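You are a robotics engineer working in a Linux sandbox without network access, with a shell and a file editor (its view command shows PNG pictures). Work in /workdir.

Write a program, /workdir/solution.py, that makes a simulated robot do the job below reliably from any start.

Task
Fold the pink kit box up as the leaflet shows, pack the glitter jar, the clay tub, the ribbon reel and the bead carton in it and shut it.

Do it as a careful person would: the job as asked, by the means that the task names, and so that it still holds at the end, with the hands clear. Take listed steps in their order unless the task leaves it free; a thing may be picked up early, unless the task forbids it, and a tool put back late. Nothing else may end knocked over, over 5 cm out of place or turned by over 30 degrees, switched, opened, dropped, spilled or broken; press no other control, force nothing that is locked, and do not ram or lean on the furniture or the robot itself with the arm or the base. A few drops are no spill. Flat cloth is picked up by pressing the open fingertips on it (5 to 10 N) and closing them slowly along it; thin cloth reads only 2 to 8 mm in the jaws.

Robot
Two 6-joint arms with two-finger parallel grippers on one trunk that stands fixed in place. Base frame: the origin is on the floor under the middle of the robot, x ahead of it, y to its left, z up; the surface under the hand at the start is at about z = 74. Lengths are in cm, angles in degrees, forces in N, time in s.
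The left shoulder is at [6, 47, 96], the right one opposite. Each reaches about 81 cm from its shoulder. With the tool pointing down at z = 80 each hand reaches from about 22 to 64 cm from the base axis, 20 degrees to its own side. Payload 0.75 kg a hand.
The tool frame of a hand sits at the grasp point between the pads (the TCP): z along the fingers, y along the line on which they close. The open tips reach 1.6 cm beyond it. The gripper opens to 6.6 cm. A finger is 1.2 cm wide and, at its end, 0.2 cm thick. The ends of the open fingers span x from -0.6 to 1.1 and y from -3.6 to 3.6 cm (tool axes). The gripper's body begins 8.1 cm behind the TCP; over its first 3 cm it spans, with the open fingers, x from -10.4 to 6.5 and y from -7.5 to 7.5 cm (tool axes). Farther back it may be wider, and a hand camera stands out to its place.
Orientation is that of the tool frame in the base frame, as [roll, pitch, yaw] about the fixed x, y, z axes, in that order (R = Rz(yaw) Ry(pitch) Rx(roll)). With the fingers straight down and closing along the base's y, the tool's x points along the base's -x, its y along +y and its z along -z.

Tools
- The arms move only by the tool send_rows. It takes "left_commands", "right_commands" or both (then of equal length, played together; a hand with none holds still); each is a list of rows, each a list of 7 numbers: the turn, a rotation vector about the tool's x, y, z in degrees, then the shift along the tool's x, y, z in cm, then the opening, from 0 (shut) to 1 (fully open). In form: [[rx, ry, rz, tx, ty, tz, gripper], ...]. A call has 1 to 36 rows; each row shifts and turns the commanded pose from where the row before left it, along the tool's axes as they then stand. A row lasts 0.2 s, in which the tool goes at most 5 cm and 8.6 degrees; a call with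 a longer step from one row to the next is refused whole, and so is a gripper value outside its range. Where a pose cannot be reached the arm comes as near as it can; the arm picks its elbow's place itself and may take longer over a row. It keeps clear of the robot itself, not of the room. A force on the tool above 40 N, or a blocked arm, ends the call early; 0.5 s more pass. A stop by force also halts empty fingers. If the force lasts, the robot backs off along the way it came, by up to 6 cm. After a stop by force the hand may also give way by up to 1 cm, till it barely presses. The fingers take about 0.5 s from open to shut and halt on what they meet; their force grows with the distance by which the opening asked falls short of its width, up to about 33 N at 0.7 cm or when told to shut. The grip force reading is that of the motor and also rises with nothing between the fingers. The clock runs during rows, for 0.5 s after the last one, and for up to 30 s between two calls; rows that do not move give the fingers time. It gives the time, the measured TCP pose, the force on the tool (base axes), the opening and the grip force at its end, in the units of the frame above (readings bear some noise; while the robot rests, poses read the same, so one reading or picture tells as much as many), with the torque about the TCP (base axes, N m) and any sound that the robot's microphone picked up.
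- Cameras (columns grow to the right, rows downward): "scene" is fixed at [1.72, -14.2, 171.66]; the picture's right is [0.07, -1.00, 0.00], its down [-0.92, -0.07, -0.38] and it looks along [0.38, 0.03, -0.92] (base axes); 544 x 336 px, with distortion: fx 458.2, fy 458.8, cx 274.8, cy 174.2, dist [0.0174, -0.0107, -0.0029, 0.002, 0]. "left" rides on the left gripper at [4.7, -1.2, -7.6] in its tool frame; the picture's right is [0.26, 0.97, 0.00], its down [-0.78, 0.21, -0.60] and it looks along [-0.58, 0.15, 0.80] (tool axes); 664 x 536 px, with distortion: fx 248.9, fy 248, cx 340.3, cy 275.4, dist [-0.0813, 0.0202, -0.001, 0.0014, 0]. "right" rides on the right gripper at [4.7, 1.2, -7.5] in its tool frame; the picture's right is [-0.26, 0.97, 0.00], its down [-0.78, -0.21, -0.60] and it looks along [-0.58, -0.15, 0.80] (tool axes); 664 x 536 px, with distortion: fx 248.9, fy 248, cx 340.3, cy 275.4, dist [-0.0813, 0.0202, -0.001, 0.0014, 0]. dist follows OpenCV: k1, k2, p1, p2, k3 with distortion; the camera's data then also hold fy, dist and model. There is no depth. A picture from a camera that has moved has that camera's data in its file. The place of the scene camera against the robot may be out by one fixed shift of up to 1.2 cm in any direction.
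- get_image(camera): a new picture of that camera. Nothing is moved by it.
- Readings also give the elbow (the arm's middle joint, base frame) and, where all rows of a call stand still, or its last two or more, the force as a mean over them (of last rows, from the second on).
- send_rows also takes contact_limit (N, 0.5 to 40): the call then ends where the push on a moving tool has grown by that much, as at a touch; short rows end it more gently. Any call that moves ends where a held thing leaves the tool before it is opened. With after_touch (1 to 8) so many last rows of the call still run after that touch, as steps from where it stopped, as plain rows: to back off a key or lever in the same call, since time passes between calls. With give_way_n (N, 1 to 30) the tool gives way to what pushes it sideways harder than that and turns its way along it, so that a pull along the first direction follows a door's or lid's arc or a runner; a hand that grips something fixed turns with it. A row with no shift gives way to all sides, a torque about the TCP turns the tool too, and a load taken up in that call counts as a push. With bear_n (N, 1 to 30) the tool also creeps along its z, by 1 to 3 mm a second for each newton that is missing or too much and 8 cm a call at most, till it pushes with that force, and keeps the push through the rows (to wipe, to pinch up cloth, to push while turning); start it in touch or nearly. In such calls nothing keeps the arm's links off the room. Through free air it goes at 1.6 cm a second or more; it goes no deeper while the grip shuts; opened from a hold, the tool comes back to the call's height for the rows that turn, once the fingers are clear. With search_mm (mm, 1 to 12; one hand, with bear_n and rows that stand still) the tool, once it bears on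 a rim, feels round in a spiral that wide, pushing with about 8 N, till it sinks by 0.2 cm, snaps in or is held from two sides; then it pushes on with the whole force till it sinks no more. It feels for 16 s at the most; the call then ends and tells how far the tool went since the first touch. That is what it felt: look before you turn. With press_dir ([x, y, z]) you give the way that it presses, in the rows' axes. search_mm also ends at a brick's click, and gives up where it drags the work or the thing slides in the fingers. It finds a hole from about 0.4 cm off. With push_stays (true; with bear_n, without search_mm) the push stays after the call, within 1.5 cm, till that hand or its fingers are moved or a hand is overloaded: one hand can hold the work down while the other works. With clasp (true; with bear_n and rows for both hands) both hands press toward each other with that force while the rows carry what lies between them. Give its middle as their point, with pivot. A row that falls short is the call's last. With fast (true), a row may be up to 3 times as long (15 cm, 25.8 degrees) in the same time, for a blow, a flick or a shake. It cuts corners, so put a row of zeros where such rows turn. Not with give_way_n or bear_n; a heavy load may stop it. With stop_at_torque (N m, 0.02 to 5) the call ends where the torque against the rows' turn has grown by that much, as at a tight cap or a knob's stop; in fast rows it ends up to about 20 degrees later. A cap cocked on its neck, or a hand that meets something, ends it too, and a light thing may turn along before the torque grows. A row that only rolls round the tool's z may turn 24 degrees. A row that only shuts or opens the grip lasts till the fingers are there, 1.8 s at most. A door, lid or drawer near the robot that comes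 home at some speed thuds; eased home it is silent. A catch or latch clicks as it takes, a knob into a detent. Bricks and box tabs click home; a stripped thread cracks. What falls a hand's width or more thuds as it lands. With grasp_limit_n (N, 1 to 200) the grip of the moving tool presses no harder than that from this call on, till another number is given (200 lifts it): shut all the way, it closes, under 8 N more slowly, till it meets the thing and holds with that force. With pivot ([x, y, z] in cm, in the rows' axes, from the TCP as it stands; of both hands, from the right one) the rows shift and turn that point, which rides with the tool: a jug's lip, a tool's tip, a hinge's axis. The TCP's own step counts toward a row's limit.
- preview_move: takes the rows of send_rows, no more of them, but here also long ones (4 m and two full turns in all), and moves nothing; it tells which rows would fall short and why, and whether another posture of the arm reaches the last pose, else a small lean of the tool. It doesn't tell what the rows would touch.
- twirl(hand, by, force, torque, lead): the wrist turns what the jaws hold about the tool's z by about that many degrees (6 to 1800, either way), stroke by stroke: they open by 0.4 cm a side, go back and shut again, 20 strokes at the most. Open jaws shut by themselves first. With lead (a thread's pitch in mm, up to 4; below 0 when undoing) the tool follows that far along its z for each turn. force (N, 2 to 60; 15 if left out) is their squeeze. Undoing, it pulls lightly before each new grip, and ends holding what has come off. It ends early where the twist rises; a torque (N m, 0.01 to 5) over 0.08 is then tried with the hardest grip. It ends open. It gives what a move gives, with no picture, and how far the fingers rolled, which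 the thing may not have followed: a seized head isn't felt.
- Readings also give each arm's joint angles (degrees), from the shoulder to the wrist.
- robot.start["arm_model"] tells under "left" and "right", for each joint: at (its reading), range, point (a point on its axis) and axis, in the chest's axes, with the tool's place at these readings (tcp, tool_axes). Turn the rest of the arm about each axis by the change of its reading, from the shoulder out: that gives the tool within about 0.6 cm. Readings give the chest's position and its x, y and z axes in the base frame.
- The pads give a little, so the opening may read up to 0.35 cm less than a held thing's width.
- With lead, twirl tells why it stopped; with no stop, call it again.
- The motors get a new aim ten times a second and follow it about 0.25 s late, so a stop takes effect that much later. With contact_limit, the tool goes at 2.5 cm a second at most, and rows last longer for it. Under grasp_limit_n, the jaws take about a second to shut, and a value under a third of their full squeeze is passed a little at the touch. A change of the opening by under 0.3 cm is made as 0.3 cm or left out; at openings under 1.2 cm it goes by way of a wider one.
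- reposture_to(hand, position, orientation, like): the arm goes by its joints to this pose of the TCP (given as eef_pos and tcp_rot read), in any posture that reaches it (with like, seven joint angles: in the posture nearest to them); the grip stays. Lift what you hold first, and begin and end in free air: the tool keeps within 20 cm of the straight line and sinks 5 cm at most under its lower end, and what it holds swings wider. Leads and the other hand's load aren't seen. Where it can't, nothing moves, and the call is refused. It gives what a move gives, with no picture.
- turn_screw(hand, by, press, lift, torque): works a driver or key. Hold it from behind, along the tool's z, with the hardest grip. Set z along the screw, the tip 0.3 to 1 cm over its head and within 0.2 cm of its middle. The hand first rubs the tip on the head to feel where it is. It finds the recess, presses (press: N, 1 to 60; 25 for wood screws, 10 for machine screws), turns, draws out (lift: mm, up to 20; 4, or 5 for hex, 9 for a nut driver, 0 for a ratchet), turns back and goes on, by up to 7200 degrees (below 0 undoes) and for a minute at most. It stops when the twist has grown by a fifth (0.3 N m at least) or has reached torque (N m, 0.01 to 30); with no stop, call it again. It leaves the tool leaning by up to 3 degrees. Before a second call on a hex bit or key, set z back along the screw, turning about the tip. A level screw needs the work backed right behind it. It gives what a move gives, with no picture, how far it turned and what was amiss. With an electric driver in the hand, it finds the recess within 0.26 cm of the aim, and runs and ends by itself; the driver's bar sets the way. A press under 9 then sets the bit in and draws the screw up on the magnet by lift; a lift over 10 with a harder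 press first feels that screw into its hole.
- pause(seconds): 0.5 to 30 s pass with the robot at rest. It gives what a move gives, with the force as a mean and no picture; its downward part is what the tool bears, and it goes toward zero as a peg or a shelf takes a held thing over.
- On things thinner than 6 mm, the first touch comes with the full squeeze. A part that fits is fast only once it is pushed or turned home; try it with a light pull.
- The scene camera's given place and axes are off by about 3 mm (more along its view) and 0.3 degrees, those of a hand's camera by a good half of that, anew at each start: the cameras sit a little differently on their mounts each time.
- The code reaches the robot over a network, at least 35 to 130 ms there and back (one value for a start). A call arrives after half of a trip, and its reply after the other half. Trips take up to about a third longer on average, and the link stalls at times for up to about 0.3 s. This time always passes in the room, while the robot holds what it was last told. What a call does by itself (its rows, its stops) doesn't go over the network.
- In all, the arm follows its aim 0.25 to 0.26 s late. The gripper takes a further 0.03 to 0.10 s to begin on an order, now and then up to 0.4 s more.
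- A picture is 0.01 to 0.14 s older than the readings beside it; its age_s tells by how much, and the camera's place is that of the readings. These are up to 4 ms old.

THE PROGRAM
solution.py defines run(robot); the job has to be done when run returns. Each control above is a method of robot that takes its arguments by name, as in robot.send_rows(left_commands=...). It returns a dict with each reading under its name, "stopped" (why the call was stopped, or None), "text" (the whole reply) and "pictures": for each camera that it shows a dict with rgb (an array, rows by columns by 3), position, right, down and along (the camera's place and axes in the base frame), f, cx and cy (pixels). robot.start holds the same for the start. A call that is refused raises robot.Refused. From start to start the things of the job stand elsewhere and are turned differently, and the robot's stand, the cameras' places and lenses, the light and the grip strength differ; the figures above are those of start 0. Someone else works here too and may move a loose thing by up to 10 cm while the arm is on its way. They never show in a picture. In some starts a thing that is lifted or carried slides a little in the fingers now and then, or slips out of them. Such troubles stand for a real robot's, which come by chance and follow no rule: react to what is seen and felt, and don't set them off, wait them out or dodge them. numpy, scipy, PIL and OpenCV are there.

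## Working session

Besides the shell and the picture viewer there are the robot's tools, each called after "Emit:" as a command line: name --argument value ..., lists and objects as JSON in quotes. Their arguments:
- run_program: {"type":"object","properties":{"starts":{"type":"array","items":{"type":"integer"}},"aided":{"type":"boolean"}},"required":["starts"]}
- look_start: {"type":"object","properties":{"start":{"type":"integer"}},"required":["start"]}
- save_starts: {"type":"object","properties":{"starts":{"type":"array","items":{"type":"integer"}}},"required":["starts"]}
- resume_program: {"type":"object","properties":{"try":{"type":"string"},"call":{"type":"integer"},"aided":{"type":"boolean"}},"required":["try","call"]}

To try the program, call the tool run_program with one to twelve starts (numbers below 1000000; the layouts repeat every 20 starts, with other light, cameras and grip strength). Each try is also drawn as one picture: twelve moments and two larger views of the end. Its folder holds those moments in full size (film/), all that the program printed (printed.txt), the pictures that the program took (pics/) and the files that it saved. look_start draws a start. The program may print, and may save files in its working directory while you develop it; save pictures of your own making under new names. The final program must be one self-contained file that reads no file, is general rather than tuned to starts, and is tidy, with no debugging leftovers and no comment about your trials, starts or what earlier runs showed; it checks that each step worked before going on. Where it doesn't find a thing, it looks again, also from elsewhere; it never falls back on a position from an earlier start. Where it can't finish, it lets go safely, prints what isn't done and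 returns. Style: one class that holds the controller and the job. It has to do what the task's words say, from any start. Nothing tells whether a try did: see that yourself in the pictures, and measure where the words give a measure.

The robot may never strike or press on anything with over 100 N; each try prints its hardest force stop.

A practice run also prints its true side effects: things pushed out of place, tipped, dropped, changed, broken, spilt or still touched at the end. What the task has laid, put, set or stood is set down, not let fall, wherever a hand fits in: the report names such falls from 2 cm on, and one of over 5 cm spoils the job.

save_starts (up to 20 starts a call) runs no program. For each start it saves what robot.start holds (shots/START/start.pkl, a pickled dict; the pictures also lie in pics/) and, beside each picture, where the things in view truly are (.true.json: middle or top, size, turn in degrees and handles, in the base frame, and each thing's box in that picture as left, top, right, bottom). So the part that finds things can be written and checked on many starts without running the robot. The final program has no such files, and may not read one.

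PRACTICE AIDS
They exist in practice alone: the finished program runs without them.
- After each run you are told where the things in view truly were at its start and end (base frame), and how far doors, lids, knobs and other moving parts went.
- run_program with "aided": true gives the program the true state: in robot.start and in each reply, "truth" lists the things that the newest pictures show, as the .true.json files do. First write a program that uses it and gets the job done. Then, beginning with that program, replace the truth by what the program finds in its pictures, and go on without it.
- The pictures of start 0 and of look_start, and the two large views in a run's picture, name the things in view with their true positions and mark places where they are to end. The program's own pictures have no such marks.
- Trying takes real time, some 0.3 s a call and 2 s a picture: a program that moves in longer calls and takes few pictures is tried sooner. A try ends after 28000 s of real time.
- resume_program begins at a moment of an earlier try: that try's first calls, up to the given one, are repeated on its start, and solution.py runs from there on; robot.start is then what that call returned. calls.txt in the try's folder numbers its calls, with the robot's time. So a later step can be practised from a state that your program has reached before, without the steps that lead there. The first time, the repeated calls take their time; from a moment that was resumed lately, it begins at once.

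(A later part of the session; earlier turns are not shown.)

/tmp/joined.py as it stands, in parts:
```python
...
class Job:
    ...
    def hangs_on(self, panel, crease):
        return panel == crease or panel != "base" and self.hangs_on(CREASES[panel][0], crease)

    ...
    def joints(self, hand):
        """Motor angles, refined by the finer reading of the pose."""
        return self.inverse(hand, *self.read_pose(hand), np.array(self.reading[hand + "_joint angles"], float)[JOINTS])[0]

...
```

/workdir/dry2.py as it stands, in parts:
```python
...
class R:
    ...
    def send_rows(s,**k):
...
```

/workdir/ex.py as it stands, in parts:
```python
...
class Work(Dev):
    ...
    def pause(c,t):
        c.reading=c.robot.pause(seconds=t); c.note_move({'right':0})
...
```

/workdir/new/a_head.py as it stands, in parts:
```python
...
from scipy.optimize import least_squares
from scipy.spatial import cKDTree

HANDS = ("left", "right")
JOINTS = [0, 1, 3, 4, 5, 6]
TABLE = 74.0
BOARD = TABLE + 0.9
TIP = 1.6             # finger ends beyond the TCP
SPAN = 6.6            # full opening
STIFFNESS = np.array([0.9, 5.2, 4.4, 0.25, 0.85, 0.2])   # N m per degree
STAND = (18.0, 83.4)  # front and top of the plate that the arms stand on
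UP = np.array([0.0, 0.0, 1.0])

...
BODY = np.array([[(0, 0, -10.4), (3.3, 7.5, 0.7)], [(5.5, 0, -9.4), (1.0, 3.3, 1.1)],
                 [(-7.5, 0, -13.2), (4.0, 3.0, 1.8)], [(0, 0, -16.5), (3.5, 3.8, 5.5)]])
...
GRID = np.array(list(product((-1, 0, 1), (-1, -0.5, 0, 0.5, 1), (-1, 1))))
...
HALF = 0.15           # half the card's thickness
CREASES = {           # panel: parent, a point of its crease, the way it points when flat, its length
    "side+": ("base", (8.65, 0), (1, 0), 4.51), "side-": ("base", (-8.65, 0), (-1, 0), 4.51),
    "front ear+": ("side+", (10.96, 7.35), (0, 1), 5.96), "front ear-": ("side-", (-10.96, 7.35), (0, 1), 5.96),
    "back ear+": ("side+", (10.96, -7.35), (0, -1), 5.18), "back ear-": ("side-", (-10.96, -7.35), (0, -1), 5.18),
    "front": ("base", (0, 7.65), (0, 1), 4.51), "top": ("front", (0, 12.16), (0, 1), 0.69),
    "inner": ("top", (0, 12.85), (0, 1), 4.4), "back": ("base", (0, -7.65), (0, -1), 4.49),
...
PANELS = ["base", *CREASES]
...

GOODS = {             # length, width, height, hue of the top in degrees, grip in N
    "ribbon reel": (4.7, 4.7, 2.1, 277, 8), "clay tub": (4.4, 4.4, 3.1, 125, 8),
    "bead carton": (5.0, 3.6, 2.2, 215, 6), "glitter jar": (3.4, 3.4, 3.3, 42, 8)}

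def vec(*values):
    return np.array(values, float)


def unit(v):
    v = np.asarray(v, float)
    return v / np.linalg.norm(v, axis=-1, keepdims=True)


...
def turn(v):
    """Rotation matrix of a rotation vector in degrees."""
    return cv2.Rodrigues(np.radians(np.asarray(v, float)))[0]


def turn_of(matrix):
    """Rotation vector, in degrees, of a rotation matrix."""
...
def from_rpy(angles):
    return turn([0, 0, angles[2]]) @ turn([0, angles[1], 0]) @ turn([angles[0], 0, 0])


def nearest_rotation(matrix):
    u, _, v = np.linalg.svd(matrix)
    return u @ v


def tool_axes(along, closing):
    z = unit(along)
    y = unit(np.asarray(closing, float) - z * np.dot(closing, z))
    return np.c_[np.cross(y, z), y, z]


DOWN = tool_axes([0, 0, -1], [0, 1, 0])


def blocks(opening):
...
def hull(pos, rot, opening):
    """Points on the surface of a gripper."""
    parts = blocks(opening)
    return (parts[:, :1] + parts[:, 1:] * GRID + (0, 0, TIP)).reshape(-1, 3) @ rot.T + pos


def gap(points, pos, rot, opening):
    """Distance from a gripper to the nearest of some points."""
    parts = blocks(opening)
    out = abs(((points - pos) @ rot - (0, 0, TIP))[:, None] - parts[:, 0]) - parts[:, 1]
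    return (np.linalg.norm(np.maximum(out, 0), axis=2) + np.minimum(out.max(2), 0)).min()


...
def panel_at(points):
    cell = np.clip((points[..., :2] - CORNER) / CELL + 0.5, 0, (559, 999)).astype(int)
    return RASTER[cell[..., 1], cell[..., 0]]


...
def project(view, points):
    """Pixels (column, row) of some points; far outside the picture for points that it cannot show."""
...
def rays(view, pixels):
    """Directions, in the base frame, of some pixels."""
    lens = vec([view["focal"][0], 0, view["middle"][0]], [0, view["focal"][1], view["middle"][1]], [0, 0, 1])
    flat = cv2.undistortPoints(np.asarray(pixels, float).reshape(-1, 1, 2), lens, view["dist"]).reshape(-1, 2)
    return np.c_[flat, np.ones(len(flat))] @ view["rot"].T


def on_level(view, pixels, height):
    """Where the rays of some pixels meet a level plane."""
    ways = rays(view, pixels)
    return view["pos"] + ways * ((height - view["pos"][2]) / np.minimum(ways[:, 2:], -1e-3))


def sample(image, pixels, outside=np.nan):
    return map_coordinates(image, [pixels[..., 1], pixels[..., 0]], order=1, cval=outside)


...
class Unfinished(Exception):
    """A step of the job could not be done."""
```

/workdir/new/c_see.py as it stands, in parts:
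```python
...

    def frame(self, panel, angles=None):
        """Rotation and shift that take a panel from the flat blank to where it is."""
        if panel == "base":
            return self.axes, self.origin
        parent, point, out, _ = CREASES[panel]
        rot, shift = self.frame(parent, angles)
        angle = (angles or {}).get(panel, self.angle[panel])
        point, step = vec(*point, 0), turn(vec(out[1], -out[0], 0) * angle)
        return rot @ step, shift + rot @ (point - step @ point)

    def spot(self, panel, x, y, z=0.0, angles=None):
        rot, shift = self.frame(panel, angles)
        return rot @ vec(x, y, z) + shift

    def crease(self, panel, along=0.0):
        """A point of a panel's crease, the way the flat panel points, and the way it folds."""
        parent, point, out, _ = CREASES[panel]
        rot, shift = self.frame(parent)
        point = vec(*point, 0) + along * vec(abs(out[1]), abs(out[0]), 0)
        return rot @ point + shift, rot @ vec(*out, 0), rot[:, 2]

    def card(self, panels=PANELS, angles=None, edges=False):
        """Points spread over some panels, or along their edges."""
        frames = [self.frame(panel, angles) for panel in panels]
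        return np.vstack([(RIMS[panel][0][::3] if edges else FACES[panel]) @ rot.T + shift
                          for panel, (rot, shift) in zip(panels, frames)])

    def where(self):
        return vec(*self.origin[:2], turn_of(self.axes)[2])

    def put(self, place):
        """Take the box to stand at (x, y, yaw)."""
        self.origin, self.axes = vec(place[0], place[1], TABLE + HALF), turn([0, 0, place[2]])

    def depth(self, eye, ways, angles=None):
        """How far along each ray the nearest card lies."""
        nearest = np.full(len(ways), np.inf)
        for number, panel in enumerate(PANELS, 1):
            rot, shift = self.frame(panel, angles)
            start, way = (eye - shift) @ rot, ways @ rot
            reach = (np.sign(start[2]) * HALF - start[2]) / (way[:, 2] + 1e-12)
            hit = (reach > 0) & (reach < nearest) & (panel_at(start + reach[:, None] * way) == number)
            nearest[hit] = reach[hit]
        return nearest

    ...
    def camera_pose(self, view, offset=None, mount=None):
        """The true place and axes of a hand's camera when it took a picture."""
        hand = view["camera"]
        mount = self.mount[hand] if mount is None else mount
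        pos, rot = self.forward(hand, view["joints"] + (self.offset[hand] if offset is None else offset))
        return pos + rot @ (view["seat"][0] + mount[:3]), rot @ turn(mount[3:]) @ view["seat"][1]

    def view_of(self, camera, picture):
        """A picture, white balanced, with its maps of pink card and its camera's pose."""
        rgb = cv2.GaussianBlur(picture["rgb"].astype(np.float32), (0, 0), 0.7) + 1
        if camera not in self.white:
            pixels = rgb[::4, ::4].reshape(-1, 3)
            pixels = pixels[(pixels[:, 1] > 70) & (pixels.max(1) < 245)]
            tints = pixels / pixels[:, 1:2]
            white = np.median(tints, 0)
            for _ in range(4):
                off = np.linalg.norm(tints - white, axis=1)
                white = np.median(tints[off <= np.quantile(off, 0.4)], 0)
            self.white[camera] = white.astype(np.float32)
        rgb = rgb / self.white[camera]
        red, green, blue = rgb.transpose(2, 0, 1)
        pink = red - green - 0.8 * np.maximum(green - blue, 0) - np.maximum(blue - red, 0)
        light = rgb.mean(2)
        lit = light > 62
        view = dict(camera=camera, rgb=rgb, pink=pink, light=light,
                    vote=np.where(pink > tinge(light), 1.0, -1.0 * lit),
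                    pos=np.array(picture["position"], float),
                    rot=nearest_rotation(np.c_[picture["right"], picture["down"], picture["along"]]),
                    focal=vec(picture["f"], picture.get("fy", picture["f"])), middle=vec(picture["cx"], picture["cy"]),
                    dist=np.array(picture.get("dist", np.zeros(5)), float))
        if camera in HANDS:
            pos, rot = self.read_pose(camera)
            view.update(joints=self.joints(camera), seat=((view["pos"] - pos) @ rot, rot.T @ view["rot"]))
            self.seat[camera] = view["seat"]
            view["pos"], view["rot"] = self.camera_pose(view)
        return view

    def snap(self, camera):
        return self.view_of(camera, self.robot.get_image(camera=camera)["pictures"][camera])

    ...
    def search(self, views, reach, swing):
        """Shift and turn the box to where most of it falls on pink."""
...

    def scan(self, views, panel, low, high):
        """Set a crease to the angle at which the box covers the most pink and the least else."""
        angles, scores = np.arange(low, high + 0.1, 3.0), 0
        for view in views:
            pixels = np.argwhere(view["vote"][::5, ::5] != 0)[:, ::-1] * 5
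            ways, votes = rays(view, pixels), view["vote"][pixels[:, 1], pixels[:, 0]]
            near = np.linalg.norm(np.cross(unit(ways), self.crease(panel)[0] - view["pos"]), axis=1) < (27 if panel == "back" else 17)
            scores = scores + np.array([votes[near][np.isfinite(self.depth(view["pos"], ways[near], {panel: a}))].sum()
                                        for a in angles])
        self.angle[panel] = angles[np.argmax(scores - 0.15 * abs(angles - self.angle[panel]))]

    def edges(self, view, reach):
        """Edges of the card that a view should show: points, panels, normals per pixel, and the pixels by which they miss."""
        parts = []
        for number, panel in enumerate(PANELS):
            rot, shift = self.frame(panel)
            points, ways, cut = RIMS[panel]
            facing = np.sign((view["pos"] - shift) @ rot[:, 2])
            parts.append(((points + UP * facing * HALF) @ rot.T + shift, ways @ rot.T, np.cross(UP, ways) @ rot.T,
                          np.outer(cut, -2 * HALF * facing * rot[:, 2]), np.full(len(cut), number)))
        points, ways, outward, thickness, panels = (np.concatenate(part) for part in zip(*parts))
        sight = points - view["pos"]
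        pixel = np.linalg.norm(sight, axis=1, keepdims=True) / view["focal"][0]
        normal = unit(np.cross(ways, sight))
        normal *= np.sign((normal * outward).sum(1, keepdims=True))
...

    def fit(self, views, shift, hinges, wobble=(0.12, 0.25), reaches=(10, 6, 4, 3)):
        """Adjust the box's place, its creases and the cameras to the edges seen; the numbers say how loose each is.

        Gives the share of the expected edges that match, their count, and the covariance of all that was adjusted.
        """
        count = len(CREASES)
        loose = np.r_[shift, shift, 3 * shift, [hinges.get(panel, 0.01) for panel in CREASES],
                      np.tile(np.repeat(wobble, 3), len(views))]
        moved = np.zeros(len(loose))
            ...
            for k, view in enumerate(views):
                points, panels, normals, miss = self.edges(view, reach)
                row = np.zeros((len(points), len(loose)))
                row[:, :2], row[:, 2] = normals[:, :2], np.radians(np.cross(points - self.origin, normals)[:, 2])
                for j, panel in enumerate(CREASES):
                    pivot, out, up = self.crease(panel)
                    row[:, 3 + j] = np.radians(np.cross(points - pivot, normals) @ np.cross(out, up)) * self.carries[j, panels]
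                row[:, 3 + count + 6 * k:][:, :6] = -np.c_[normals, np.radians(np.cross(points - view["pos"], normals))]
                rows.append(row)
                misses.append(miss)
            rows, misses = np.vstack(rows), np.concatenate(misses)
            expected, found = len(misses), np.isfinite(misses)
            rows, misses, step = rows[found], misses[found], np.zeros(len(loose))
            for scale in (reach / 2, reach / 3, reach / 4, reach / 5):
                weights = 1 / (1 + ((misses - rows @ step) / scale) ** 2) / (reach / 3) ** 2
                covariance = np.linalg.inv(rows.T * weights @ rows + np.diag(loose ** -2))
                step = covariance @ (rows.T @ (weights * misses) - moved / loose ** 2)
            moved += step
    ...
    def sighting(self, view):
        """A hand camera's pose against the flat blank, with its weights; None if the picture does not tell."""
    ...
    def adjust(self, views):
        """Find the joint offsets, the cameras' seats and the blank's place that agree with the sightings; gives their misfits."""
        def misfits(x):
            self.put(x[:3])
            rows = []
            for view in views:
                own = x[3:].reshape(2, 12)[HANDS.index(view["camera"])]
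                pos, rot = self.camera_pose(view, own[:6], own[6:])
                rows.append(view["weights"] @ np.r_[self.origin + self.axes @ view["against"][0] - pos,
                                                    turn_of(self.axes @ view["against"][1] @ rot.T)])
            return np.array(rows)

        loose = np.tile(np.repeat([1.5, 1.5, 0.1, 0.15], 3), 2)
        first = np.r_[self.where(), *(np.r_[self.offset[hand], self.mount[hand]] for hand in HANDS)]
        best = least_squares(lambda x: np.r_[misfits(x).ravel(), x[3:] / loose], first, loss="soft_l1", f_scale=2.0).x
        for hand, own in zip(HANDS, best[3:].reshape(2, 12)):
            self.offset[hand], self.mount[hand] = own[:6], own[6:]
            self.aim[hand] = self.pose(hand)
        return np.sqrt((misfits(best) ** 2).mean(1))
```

```bash
cd /workdir/new && cat > b_core.py <<'E'
class Job:
    """The controller of both arms, what it knows of the box and the goods, and the steps of the job."""

    def __init__(self, robot):
        self.robot = robot
        self.model, self.motor, self.offset, self.mount, self.seat, self.white = {}, {}, {}, {}, {}, {}
        self.command, self.aim, self.grip, self.push, self.lag, self.lean = {}, {}, {}, {}, {}, {}
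        chest = np.array(robot.start["chest position"], float)
        for hand in HANDS:
            m = robot.start["arm_model"][hand]
            self.model[hand] = dict(
                at=np.array(m["at"])[JOINTS], range=np.array(m["range"])[JOINTS],
                point=np.array(m["point"])[JOINTS] + chest, axis=unit(m["axis"])[JOINTS],
                tcp=np.array(m["tcp"]) + chest, axes=nearest_rotation(np.array(m["tool_axes"]).T))
        self.take(robot.start)
        for hand in HANDS:
            self.offset[hand], self.mount[hand], self.lean[hand] = np.zeros((3, 6))
            self.lag[hand] = np.array([[-0.1, -1.0, -0.45, -0.25, -0.3, -0.2], [0.1, 0.4, 0.5, 0.25, 0.3, 0.2]])
            self.halt(hand)
        self.origin, self.axes, self.angle = np.zeros(3), np.eye(3), dict.fromkeys(CREASES, 0.0)
        self.carries = np.array([[self.hangs_on(panel, crease) for panel in PANELS] for crease in CREASES])
        self.leaflet = self.board = self.nearest = None
        self.goods, self.obstacles, self.slack = {}, np.zeros((1, 3)), 0.0

    # ---------------------------------------------------------------- readings and kinematics

    def take(self, reading):
        """Keep a reply, with the motor angles refined by its finer reading of the pose."""
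        self.reading = reading
        for hand in HANDS:
            coarse = np.array(reading[hand + "_joint angles"], float)[JOINTS]
            self.motor[hand] = self.inverse(hand, *self.read_pose(hand), coarse)[0]

    def read_pose(self, hand):
        return np.array(self.reading[hand + "_eef_pos"], float), from_rpy(self.reading[hand + "_tcp_rot"])

    def pose(self, hand):
        """Where the TCP truly is."""
        return self.forward(hand, self.motor[hand] + self.offset[hand])

    def width(self, hand):
        return self.reading[hand + "_width"]

    def forward(self, hand, q, jacobian=False):
        m = self.model[hand]
        rot, shift, axes, points = np.eye(3), np.zeros(3), [], []
        for axis, point, angle in zip(m["axis"], m["point"], q - m["at"]):
            axes.append(rot @ axis)
            points.append(rot @ point + shift)
            rot = rot @ turn(axis * angle)
            shift = points[-1] - rot @ point
        pos = rot @ m["tcp"] + shift
        if not jacobian:
            return pos, rot @ m["axes"]
        axes = np.array(axes)
        return pos, rot @ m["axes"], np.vstack([np.radians(np.cross(axes, pos - np.array(points)).T), axes.T])

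    def inverse(self, hand, pos, rot, q):
        """Joint angles near q for a TCP pose, and how far they miss it."""
        for _ in range(25):
            p, r, jac = self.forward(hand, q, True)
            miss = np.concatenate([pos - p, turn_of(rot @ r.T)])
            if abs(miss).max() < 2e-3:
                break
            step = np.linalg.solve(jac.T @ jac + 1e-5 * np.eye(6), jac.T @ miss)
            q = q + step * min(1.0, 15 / abs(step).max())
        return q, abs(miss).max()

    def posture(self, hand, pos, rot):
        """The arm's usual joint angles for a TCP pose; None where it cannot be reached."""
        m = self.model[hand]
        wanted, known = pos - WRIST * rot[:, 2] - m["point"][1], m["tcp"] - WRIST * m["axes"][:, 2] - m["point"][1]
        q = vec(m["at"][0] + np.degrees(np.arctan2(wanted[1], wanted[0]) - np.arctan2(known[1], known[0])), 25, 75, 0, 70, 0)
        q[5] = turn_of(self.forward(hand, q)[1].T @ rot)[2]
        q, miss = self.inverse(hand, pos, rot, q)
        q = (q + 180) % 360 - 180
        return q if miss < 0.05 and self.margin(hand, q) > 1 else None

    def margin(self, hand, q):
        """How far the nearest joint is from its end."""
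        limits, motor = self.model[hand]["range"], q - self.offset[hand]
        return min((motor - limits[:, 0]).min(), (limits[:, 1] - motor).min())

    # ---------------------------------------------------------------- choosing a way

    def ease(self, hand, stops, q):
        """The least margin of the joints along a path; below zero where it cannot be followed."""
        least = 30.0
        for pos, rot, *_ in stops:
            q, miss = self.inverse(hand, pos, rot, q)
            if miss > 0.05:
                return -1.0
            least = min(least, self.margin(hand, q) - 1, max(0.5, abs(q[4]) / 2 - 4))
        return least

    def room(self, stops, others=(), things=None):
        """The least distance of a gripper from the stand, the leaflet, the table, the goods and the other gripper."""
        things = np.vstack([self.obstacles if things is None else things, *(hull(*other[:3]) for other in others)])
        least = 5.0
        for pos, rot, opening, *_ in stops:
            points = hull(pos, rot, opening)
            least = min(least, np.maximum(points[:, 0] - STAND[0], points[:, 2] - STAND[1]).min() - 1.2,
                        points[:len(BODY) * len(GRID), 2].min() - TABLE + 0.5,
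                        ((points - self.leaflet[0]) @ self.leaflet[1]).min(), gap(things, pos, rot, opening) - 0.3,
                        *(gap(points, *other[:3]) - 0.3 for other in others))
        return least

    def choose(self, hand, make, options, others=(), things=None):
        """Of some ways to do a move, listed by preference, the one with the most slack and the least turning."""
        best = (-np.inf, -9.0, None)
        for rank, option in enumerate(options):
            if best[0] > 3 * AMPLE - rank / len(options):
                break
            stops = make(option)
            q = self.posture(hand, *stops[0][:2])
            ease = -1 if q is None else self.ease(hand, stops, q)
            if ease > 0:
                slack = min(self.room(stops, others, things), ease / 3, AMPLE)
                merit = 3 * slack - abs(q - self.motor[hand]).max() / 400 - rank / len(options)
                best = max(best, (merit, slack, option), key=lambda entry: entry[0])
        self.slack = min(self.slack, best[1])
        if best[1] < -0.5:
            raise Unfinished(f"the {hand} hand finds no way to its work")
        return best[2]

    def best_path(self, hand, make, options, others=(), things=None):
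        return make(self.choose(hand, make, list(options), others, things))

    # ---------------------------------------------------------------- motion

    def halt(self, hand):
        """Go on from where a hand is rather than from where it was sent."""
        self.command[hand], self.aim[hand] = self.read_pose(hand), self.pose(hand)
        self.grip[hand], self.push[hand] = min(SPAN, self.width(hand)), np.zeros(3)

    def interpolate(self, hand, stops, step, swing):
        """Poses, row by row, through stops given as (position, axes, opening, push)."""
        (p0, r0), g0, f0 = self.aim[hand], self.grip[hand], self.push[hand]
        track = []
        for stop in stops:
            p1, r1, g1, f1 = (list(stop) + [None] * 3)[:4]
            p1 = p0 if p1 is None else np.asarray(p1, float)
            r1 = r0 if r1 is None else r1
            g1 = g0 if g1 is None else g1
            f1 = np.zeros(3) if f1 is None else np.asarray(f1, float)
            spin = turn_of(r0.T @ r1)
            count = int(max(1, np.ceil(np.linalg.norm(p1 - p0) / step - 1e-6), np.ceil(np.linalg.norm(spin) / swing - 1e-6)))
            for s in np.arange(1, count + 1) / count:
                track.append((p0 + s * (p1 - p0), r0 @ turn(s * spin), g0 + s * (g1 - g0), f0 + s * (f1 - f0)))
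            p0, r0, g0, f0 = p1, r1, g1, f1
        return track

    def rows_for(self, hand, track):
        """Rows that make the true tool follow a track and push as asked, despite joint offsets and friction."""
        last = self.motor[hand] + self.offset[hand]
        lean, lag, (p0, r0) = self.lean[hand], self.lag[hand], self.command[hand]
        rows, states = [], []
        for pos, rot, opening, push in track:
            q, miss = self.inverse(hand, pos, rot, last)
            if miss > 0.05 or self.margin(hand, q) < 0:
                raise Unfinished(f"the {hand} hand cannot reach {np.round(pos, 1)}")
            lean, last = np.clip(lean + (q - last) / 0.12, -1, 1), q
            motor = q - self.offset[hand] + lag.mean(0) + lean * (lag[1] - lag[0]) / 2
            if push.any():
                jac = self.forward(hand, q, True)[2]
                lever = np.degrees(jac[:3]) + np.cross(jac[3:].T, TIP * rot[:, 2]).T
                motor = motor + lever.T @ push / 100 / STIFFNESS
            p1, r1 = self.forward(hand, motor)
            spin = turn_of(r0.T @ r1)
            count = int(max(1, np.ceil(np.linalg.norm(p1 - p0) / 4.9), np.ceil(np.linalg.norm(spin) / 8.5)))
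            for k in range(count):
                shift = (r0 @ turn(spin * k / count)).T @ (p1 - p0) / count
                rows.append([float(x) for x in (*spin / count, *shift, np.clip(opening / SPAN, 0, 1))])
                states.append(((p0 + (p1 - p0) * (k + 1) / count, r0 @ turn(spin * (k + 1) / count)),
                               (pos, rot), opening, push, lean, motor))
            p0, r0 = p1, r1
        return rows, states

    def play(self, paths, step=1.5, swing=7.0, free=False, **options):
        """Run the paths of one hand or both; moves through free air also teach the joints' lag."""
        plans = {hand: self.rows_for(hand, self.interpolate(hand, stops, step, swing)) for hand, stops in paths.items()}
        length = max(len(rows) for rows, _ in plans.values())
        before = dict(self.motor)
        for rows, states in plans.values():
            while len(rows) < length:
                rows.append([0.0] * 6 + rows[-1][6:])
                states.append(states[-1])
        for first in range(0, length, 36):
            commands = {hand + "_commands": rows[first:first + 36] for hand, (rows, _) in plans.items()}
            self.take(self.robot.send_rows(**commands, **options))
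            for hand, (_, states) in plans.items():
                state = states[min(first + 36, length) - 1]
                self.command[hand], self.aim[hand], self.grip[hand], self.push[hand], self.lean[hand], _ = state
            if self.reading["stopped"] or "out of reach" in self.reading["text"] or "fell short" in self.reading["text"]:
                for hand in plans:
                    self.halt(hand)
                raise Unfinished(f"a move ended early: {self.reading['stopped'] or 'out of reach'}")
        for hand, (_, states) in plans.items():
            if free and abs(self.motor[hand][4]) > 15:
                for j in np.flatnonzero((abs(self.lean[hand]) == 1) & (abs(self.motor[hand] - before[hand]) > 0.1)):
                    side = int(self.lean[hand][j] > 0)
                    change = np.clip(states[-1][5][j] - self.motor[hand][j] - self.lag[hand][side, j], -0.6, 0.6)
                    self.lag[hand][side, j] += 0.8 * change
                    self.lag[hand][1 - side, j] += 0.4 * change

    def move(self, hand, pos=None, rot=None, opening=None, push=None, **options):
        self.play({hand: [(pos, rot, opening, push)]}, **options)

    def shift(self, hand, by, opening=None):
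        self.move(hand, self.aim[hand][0] + by, opening=opening, step=3)

    def wait(self, seconds):
        self.take(self.robot.pause(seconds=seconds))

    def clamp(self, hand, force, least, most):
        """Shut a hand on something of a known thickness."""
        self.move(hand, opening=0, grasp_limit_n=force)
        for _ in range(3):
            before = self.width(hand)
            self.move(hand)
            if before - self.width(hand) < 0.05:
                break
        if not least < self.width(hand) < most:
            raise Unfinished(f"the {hand} hand missed its hold")

    def travel(self, hand, pos, rot, opening):
        """Go up, across and down to a pose, clear of the box and all else."""
        q0, q1 = self.motor[hand] + self.offset[hand], self.posture(hand, pos, rot)
        if q1 is None:
            raise Unfinished(f"the {hand} hand cannot reach {np.round(pos, 1)}")
        partner = HANDS[hand == "left"]
        others, (p0, r0) = [(*self.aim[partner], self.grip[partner])], self.aim[hand]
        things = np.vstack([self.obstacles, self.card(), self.card(edges=True)])
        best = (-np.inf, None)
        for height, by_joints in product(np.arange(TABLE + 9, TABLE + 40, 5), (False, True)):
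            start, end = (vec(*p[:2], max(p[2], height)) for p in (p0, pos))
            (qa, miss_a), (qb, miss_b) = self.inverse(hand, start, r0, q0), self.inverse(hand, end, rot, q1)
            count = int(max(np.linalg.norm(end - start) / 4.0, abs(qb - qa).max() / 7.5)) + 1
            across = []
            for s in np.arange(count + 1) / count:
                p, r = self.forward(hand, qa + s * (qb - qa))
                across.append((p if by_joints else start + s * (end - start), r, self.grip[hand] + s * (opening - self.grip[hand])))
            if max(miss_a, miss_b) < 0.05 and self.ease(hand, across, qa) > 0:
                best = max(best, (self.room(across, others, things), across), key=lambda entry: entry[0])
                if best[0] > 2:
                    break
        if best[0] < -0.5:
            raise Unfinished(f"the {hand} hand has no free way to {np.round(pos, 1)}")
        self.play({hand: best[1] + [(pos, rot, opening)]}, step=4.2, swing=8.2, free=True)

    def approach(self, hand, stops):
        """Travel to the first of some stops, and go on gently through the others."""
        self.travel(hand, *stops[0][:3])
        for stop in stops[1:]:
            pushing = len(stop) > 3
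            self.move(hand, *stop, step=0.3 if pushing else 1.4, free=not pushing)

    def let_go(self, hand):
        """Ease off, open a little, and back out of whatever a hand is in."""
        pos, rot = self.pose(hand)
        opening = min(SPAN, self.width(hand) + 1.5)
        for stop in ((pos, rot, opening), (pos - 5 * rot[:, 2] + UP, rot, opening), (pos - 5 * rot[:, 2] + 4 * UP, rot, opening)):
            try:
                self.move(hand, *stop)
            except Unfinished:
                continue
E
python3 - <<'E'
s=open('a_head.py').read()
s=s.replace("from scipy.spatial import cKDTree\n","")
s=s.replace("SPAN = 6.6            # full opening\n","SPAN = 6.6            # full opening\nWRIST = 19.5          # wrist behind the TCP\nAMPLE = 1.5           # slack beyond which one way is as good as another\n")
s=s.replace('''(4.7, 4.7, 2.1, 277, 8), "clay tub": (4.4, 4.4, 3.1, 125, 8),
    "bead carton": (5.0, 3.6, 2.2, 215, 6), "glitter jar": (3.4, 3.4, 3.3, 42, 8)}''','''(4.7, 4.7, 2.1, 277, 0.25, 8), "clay tub": (4.4, 4.4, 3.1, 120, 0.25, 8),
    "bead carton": (5.0, 3.6, 2.2, 217, 0.22, 6), "glitter jar": (3.4, 3.4, 3.3, 42, 0.53, 8)}''').replace("hue of the top in degrees, grip in N","hue in degrees, least saturation, grip in N")
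s=s.replace("DOWN = tool_axes([0, 0, -1], [0, 1, 0])\n","DOWN = tool_axes([0, 0, -1], [0, 1, 0])\nGAZE = unit([-0.17, 0, 1])   # the middle of what a hand's camera sees past its fingers\n")
open('a_head.py','w').write(s)
s=open('c_see.py').read()
s=s.replace("joints=self.joints(camera)","joints=self.motor[camera]")
s=s.replace("    def frame(self","""    def hangs_on(self, panel, crease):
        return panel == crease or panel != "base" and self.hangs_on(CREASES[panel][0], crease)

    def frame(self""")
s=s.replace("""        return np.sqrt((misfits(best) ** 2).mean(1))
""","""        return np.sqrt((misfits(best) ** 2).mean(1))

    def calibration_poses(self, hand):
        \"\"\"Poses that show the blank to a hand's camera, with the joints as different as may be.\"\"\"
        side, choices = (-1 if hand == "left" else 1), []
        for aside, ahead, roll in product((0, 20, 40), (-15, 0, 15), range(-120, 121, 40)):
            target = self.spot("base", 0, 2 if hand == "left" else -6)
            pose = self.eye(hand, target, 24 + aside / 8, (side * aside, ahead, 0), roll)
            q = self.posture(hand, *pose[:2])
            if q is not None and self.ease(hand, [pose], q) > 6 and self.room([pose]) > 4:
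                choices.append((q, pose))
        chosen = [min(choices, key=lambda c: abs(c[0] - self.motor[hand]).max())]
        while len(chosen) < 7:
            chosen.append(max(choices, key=lambda c: min(np.linalg.norm((c[0] - q) * (1, 1, 1, 1, 1, 0.5)) for q, _ in chosen)))
        return [pose for _, pose in sorted(chosen, key=lambda c: c[0][5])]

    def calibrate(self):
        \"\"\"Find the blank, learn from it where the hands truly are, and find what stands around it.\"\"\"
        views = {camera: self.view_of(camera, picture) for camera, picture in self.robot.start["pictures"].items()}
        self.put((38, -16, 0))
        self.search([views["right"], views["scene"]], 16.5, 58.5)
        self.find_leaflet([views["right"], views["scene"]])
        for _ in range(3):
            seen = []
            for hand in HANDS[::-1]:
                self.park(HANDS[hand == "left"])
                for pose in self.calibration_poses(hand):
                    self.travel(hand, *pose)
                    seen += filter(None, [self.sighting(self.snap(hand))])
            misfits = self.adjust(seen) if seen else []
            seen = [view for view, misfit in zip(seen, misfits) if misfit < 2.5]
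            if all(sum(view["camera"] == hand for view in seen) >= 5 for hand in HANDS):
                break
            self.park("left")
            self.search([self.snap("right"), self.snap("scene")], 16.5, 58.5)
        else:
            raise Unfinished("the flat box could not be made out")
        self.adjust(seen)
        self.nearest = min(self.origin[0], max(self.origin[0] - 11, STAND[0] + 11))
        self.park("left")
        for view in seen + [views["right"], views["left"]]:
            view["pos"], view["rot"] = self.camera_pose(view)
        self.find_leaflet(seen + [views["right"]])
        self.find_board(seen + [views["right"], views["left"]])
        self.find_goods()
        self.survey()

    # ---------------------------------------------------------------- what stands around the box

    def find_leaflet(self, views):
        \"\"\"The leaflet's foot is the straight step from grey table to white paper beyond the box.\"\"\"
        lines = np.array(list(product(self.origin[0] + np.arange(12, 36, 0.5), np.arange(-0.3, 0.31, 0.03))))
        along = np.arange(-14, 14.1, 1.0)
        points = np.stack(np.broadcast_arrays(lines[:, :1] + lines[:, 1:] * along, self.origin[1] + along, TABLE), -1)
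        score = 0
        for view in views:
            light = np.where(view["vote"] < 0, view["light"], np.nan)
            near, far = (sample(light, project(view, points + (k, 0, 0))) for k in (-0.7, 0.7))
            score = score + np.nan_to_num(np.clip(far / near - 1, -0.1, 0.2) * (near > 75)).sum(1)
        x, slope = lines[np.argmax(score)]
        self.leaflet = vec(x, self.origin[1], TABLE), unit(unit([-1, slope, 0]) + 0.45 * UP)

    def find_board(self, views):
        \"\"\"The goods' board is the patch that most views show as wood.\"\"\"
        xs, ys = np.meshgrid(np.arange(12, 62, 0.4), np.arange(-15, 42, 0.4))
        points, votes = np.stack([xs, ys, np.full_like(xs, BOARD)], -1), 0
        for view in views:
            hue, saturation, _ = cv2.cvtColor(view["rgb"], cv2.COLOR_RGB2HSV).transpose(2, 0, 1)
            wood = (abs(hue - 36) < 14) & (saturation > 0.2)
            votes = votes + sample((view["light"] > 62) * (1.0 * wood - (saturation < 0.15)), project(view, points), 0)
        patch = cv2.morphologyEx((votes > 0.4).astype(np.uint8), cv2.MORPH_OPEN, np.ones((3, 3), np.uint8))
        count, labels, stats, _ = cv2.connectedComponentsWithStats(patch)
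        if count < 2:
            raise Unfinished("the board with the goods was not found")
        patch = points[labels == 1 + stats[1:, cv2.CC_STAT_AREA].argmax()]
        self.board = cv2.boxPoints(cv2.minAreaRect(patch[:, :2].astype(np.float32)))

    def level_at(self, point):
        \"\"\"The height of what a thing stands on there.\"\"\"
        if cv2.pointPolygonTest(self.board, tuple(map(float, point[:2])), False) > 0:
            return BOARD
        return TABLE + 2 * HALF * (panel_at((point - self.origin) @ self.axes) == 1)

    def spot_good(self, view, name):
        \"\"\"Where a view shows one of the goods: the middle of its foot and its yaw, or None.\"\"\"
        length, width, height, own_hue, least, _ = GOODS[name]
        hue, saturation, value = cv2.cvtColor(view["rgb"], cv2.COLOR_RGB2HSV).transpose(2, 0, 1)
        mask = ((abs(hue - own_hue) < 18) & (saturation > least) & (value > 70)).astype(np.uint8)
        mask = cv2.morphologyEx(cv2.morphologyEx(mask, cv2.MORPH_OPEN, np.ones((2, 2), np.uint8)), cv2.MORPH_CLOSE, np.ones((5, 5), np.uint8))
        best = (1.0, None)
        for contour in cv2.findContours(mask, cv2.RETR_EXTERNAL, cv2.CHAIN_APPROX_NONE)[0]:
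            pixels = cv2.convexHull(contour).reshape(-1, 2)
            level = self.level_at(on_level(view, pixels, BOARD + height).mean(0))
            points = on_level(view, pixels, level + height)
            # The far rim of the top bounds the patch, whether or not the thing's side has the same colour.
            away = unit((points.mean(0) - view["pos"]) * (1, 1, 0))
            slant = np.linalg.norm((points.mean(0) - view["pos"])[:2]) / (view["pos"][2] - level - height)
            middle, size, yaw = cv2.minAreaRect(points[:, :2].astype(np.float32))
            yaw += 90 * (size[1] > size[0])
            reach = length / 2 if length == width else abs(away @ turn(UP * yaw)) @ (length / 2, width / 2, 0)
            foot = vec(*middle, level)
            foot += away * np.clip((points @ away).max() - reach - foot @ away, 0, slant * height / 2)
            misfit = max(length - max(size), width - min(size), max(size) - length - slant * height, min(size) - width - slant * height)
            on_table = foot[0] > STAND[0] - 4 and (foot - self.leaflet[0]) @ self.leaflet[1] > 0 and -45 < foot[1] < 50
            if on_table and misfit < best[0]:
                best = misfit, (foot, yaw)
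        return best[1]

    def find_goods(self, names=tuple(GOODS)):
        \"\"\"Look for goods: over the board, then over the box and around both.\"\"\"
        board, missing = vec(*self.board.mean(0), BOARD), set(names)
        for target, distance, lean in ((board, 28, 0), (self.origin, 30, 10), (board, 28, 25), (board + (0, 10, 0), 36, 0),
                                       ((board + self.origin) / 2 + (8, 0, 0), 36, 0), ((board + self.origin) / 2 - (8, 0, 0), 36, 0)):
            self.hover("left", target, distance, lean)
            view = self.snap("left")
            for name in list(missing):
                found = self.spot_good(view, name)
                if found:
                    self.goods[name] = found
                    missing.remove(name)
            if not missing:
                self.obstacles = self.things_around()
                return
        raise Unfinished("not found: " + ", ".join(sorted(missing)))

    def things_around(self, without=None):
        \"\"\"Points on the rims of the board and the goods.\"\"\"
        points = [vec(*a + s * (b - a), BOARD) for a, b in zip(self.board, np.roll(self.board, 1, 0)) for s in np.arange(0, 1, 0.06)]
        for name, (foot, yaw) in self.goods.items():
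            length, width, height = GOODS[name][:3]
            for way in map(cs, range(0, 360, 15 if length != width else 30)):
                way = way if length == width else way / abs(way).max()
                points += [foot + turn(UP * yaw) @ vec(*way * (length / 2, width / 2), height)] * (name != without)
        return np.array(points)

    # ---------------------------------------------------------------- looking

    def eye(self, hand, target, distance, lean=(0, 0, 0), roll=0):
        \"\"\"The pose from which a hand's camera has a point in clear view.\"\"\"
        rot = turn(lean) @ DOWN @ turn(UP * roll)
        return target - rot @ (self.seat[hand][0] + distance * GAZE), rot, SPAN

    def hover(self, hand, target, distance, lean=0):
        \"\"\"Bring a hand's camera over a point, leaning toward its own side no more than it has to.\"\"\"
        side, things = (-1 if hand == "left" else 1), np.vstack([self.obstacles, self.card(edges=True)]) + 2 * UP
        self.travel(hand, *self.best_path(hand, lambda o: [self.eye(hand, target, distance + o[0], (side * o[1], 8, 0))],
                                          product((0, 5, 10), range(lean, 50, 8)), things=things)[0])

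    def park(self, hand):
        \"\"\"Send a hand to its own side, from where it still sees the box.\"\"\"
        side = -1 if hand == "left" else 1
        pos, rot = vec(29, self.origin[1] - side * 33, 99 + side * 4), turn([side * 25, 0, 0]) @ DOWN
        if np.linalg.norm(self.aim[hand][0] - pos) > 4 or np.linalg.norm(turn_of(self.aim[hand][1].T @ rot)) > 5:
            self.travel(hand, pos, rot, SPAN)

    def look(self, loose=None, hands=HANDS):
        \"\"\"Bring the box's place and creases up to date; loose gives the range of those that may have changed much.\"\"\"
        loose, views = loose or {}, [self.snap(hand) for hand in hands]
        place, angles, best = self.where(), self.angle, (0, 0)
        hinges = {panel: 8 if panel in loose else 1.5 for panel in CREASES if panel in loose or angles[panel] > 3}
        for reach in (0, 3, 12):
            self.put(place)
            self.angle, fresh = dict(angles), [dict(view) for view in views]
            if reach:
                self.search(fresh, reach, 4.5 * reach)
            self.fit(fresh, 1.5, {}, reaches=(14, 8), without=loose)
            for panel, (low, high) in loose.items():
                self.scan(fresh, panel, low, high)
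            share, count, _ = self.fit(fresh, 1.0, hinges, reaches=(7, 5, 3, 3))
            best = max(best, (count, share, self.where(), self.angle), key=lambda entry: entry[0])
            if share > 0.72 and count > 100:
                break
        self.match = best[:2]
        good = best[0] > 60 and best[1] > 0.5
        self.put(best[2] if good else place)
        self.angle = best[3] if good else angles
        return good

    def survey(self, loose=None, hands=HANDS):
        \"\"\"Look at the box from above with the right hand, and from elsewhere if that does not tell.\"\"\"
        if "left" in hands:
            self.park("left")
        middle = self.card().mean(0)
        for by, distance, lean in ((0, 28, 0), (0, 38, 16), (8, 38, 0), (-8, 38, 0)):
            self.hover("right", middle + (by, 0, 0), distance, lean)
            if self.look(loose, hands):
                return
        raise Unfinished("the box could not be made out")
""")
s=s.replace("def fit(self, views, shift, hinges, wobble=(0.12, 0.25), reaches=(10, 6, 4, 3)):","def fit(self, views, shift, hinges, wobble=(0.12, 0.25), reaches=(10, 6, 4, 3), without=()):")
s=s.replace("""                rows.append(row)
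                misses.append(miss)""","""                used = ~self.carries[[panel in without for panel in CREASES]].any(0)[panels]
                rows.append(row[used])
                misses.append(miss[used])""")
s=s.replace(s[s.index("    def scan("):s.index("    def edges(")],'''    def scan(self, views, panel, low, high):
        """Set a crease to the angle at which the box covers the most pink and its edges lie on seen ones."""
        angles, expected = np.arange(low, high + 0.1, 3.0), self.angle[panel]
        scores, own = -0.15 * abs(angles - expected), self.carries[list(CREASES).index(panel)]
        for view in views:
            pixels = np.argwhere(view["vote"][::5, ::5] != 0)[:, ::-1] * 5
            ways, votes = rays(view, pixels), view["vote"][pixels[:, 1], pixels[:, 0]]
            near = np.linalg.norm(np.cross(unit(ways), self.crease(panel)[0] - view["pos"]), axis=1) < 27
            for k, self.angle[panel] in enumerate(angles):
                _, panels, _, miss = self.edges(view, 3)
                scores[k] += 0.5 * votes[near][np.isfinite(self.depth(view["pos"], ways[near]))].sum()
                scores[k] += np.nan_to_num(np.maximum(1.2 - abs(miss[own[panels]]) / 3, 0), nan=-0.3).sum()
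        self.angle[panel] = angles[scores.argmax()]

''')
s=s.replace("""    def depth(self, eye, ways, angles=None):""","""    def depth(self, eye, ways):""").replace("""            rot, shift = self.frame(panel, angles)
            start, way""","""            rot, shift = self.frame(panel)
            start, way""")
open('c_see.py','w').write(s)
E
```

```text
(no output)
```

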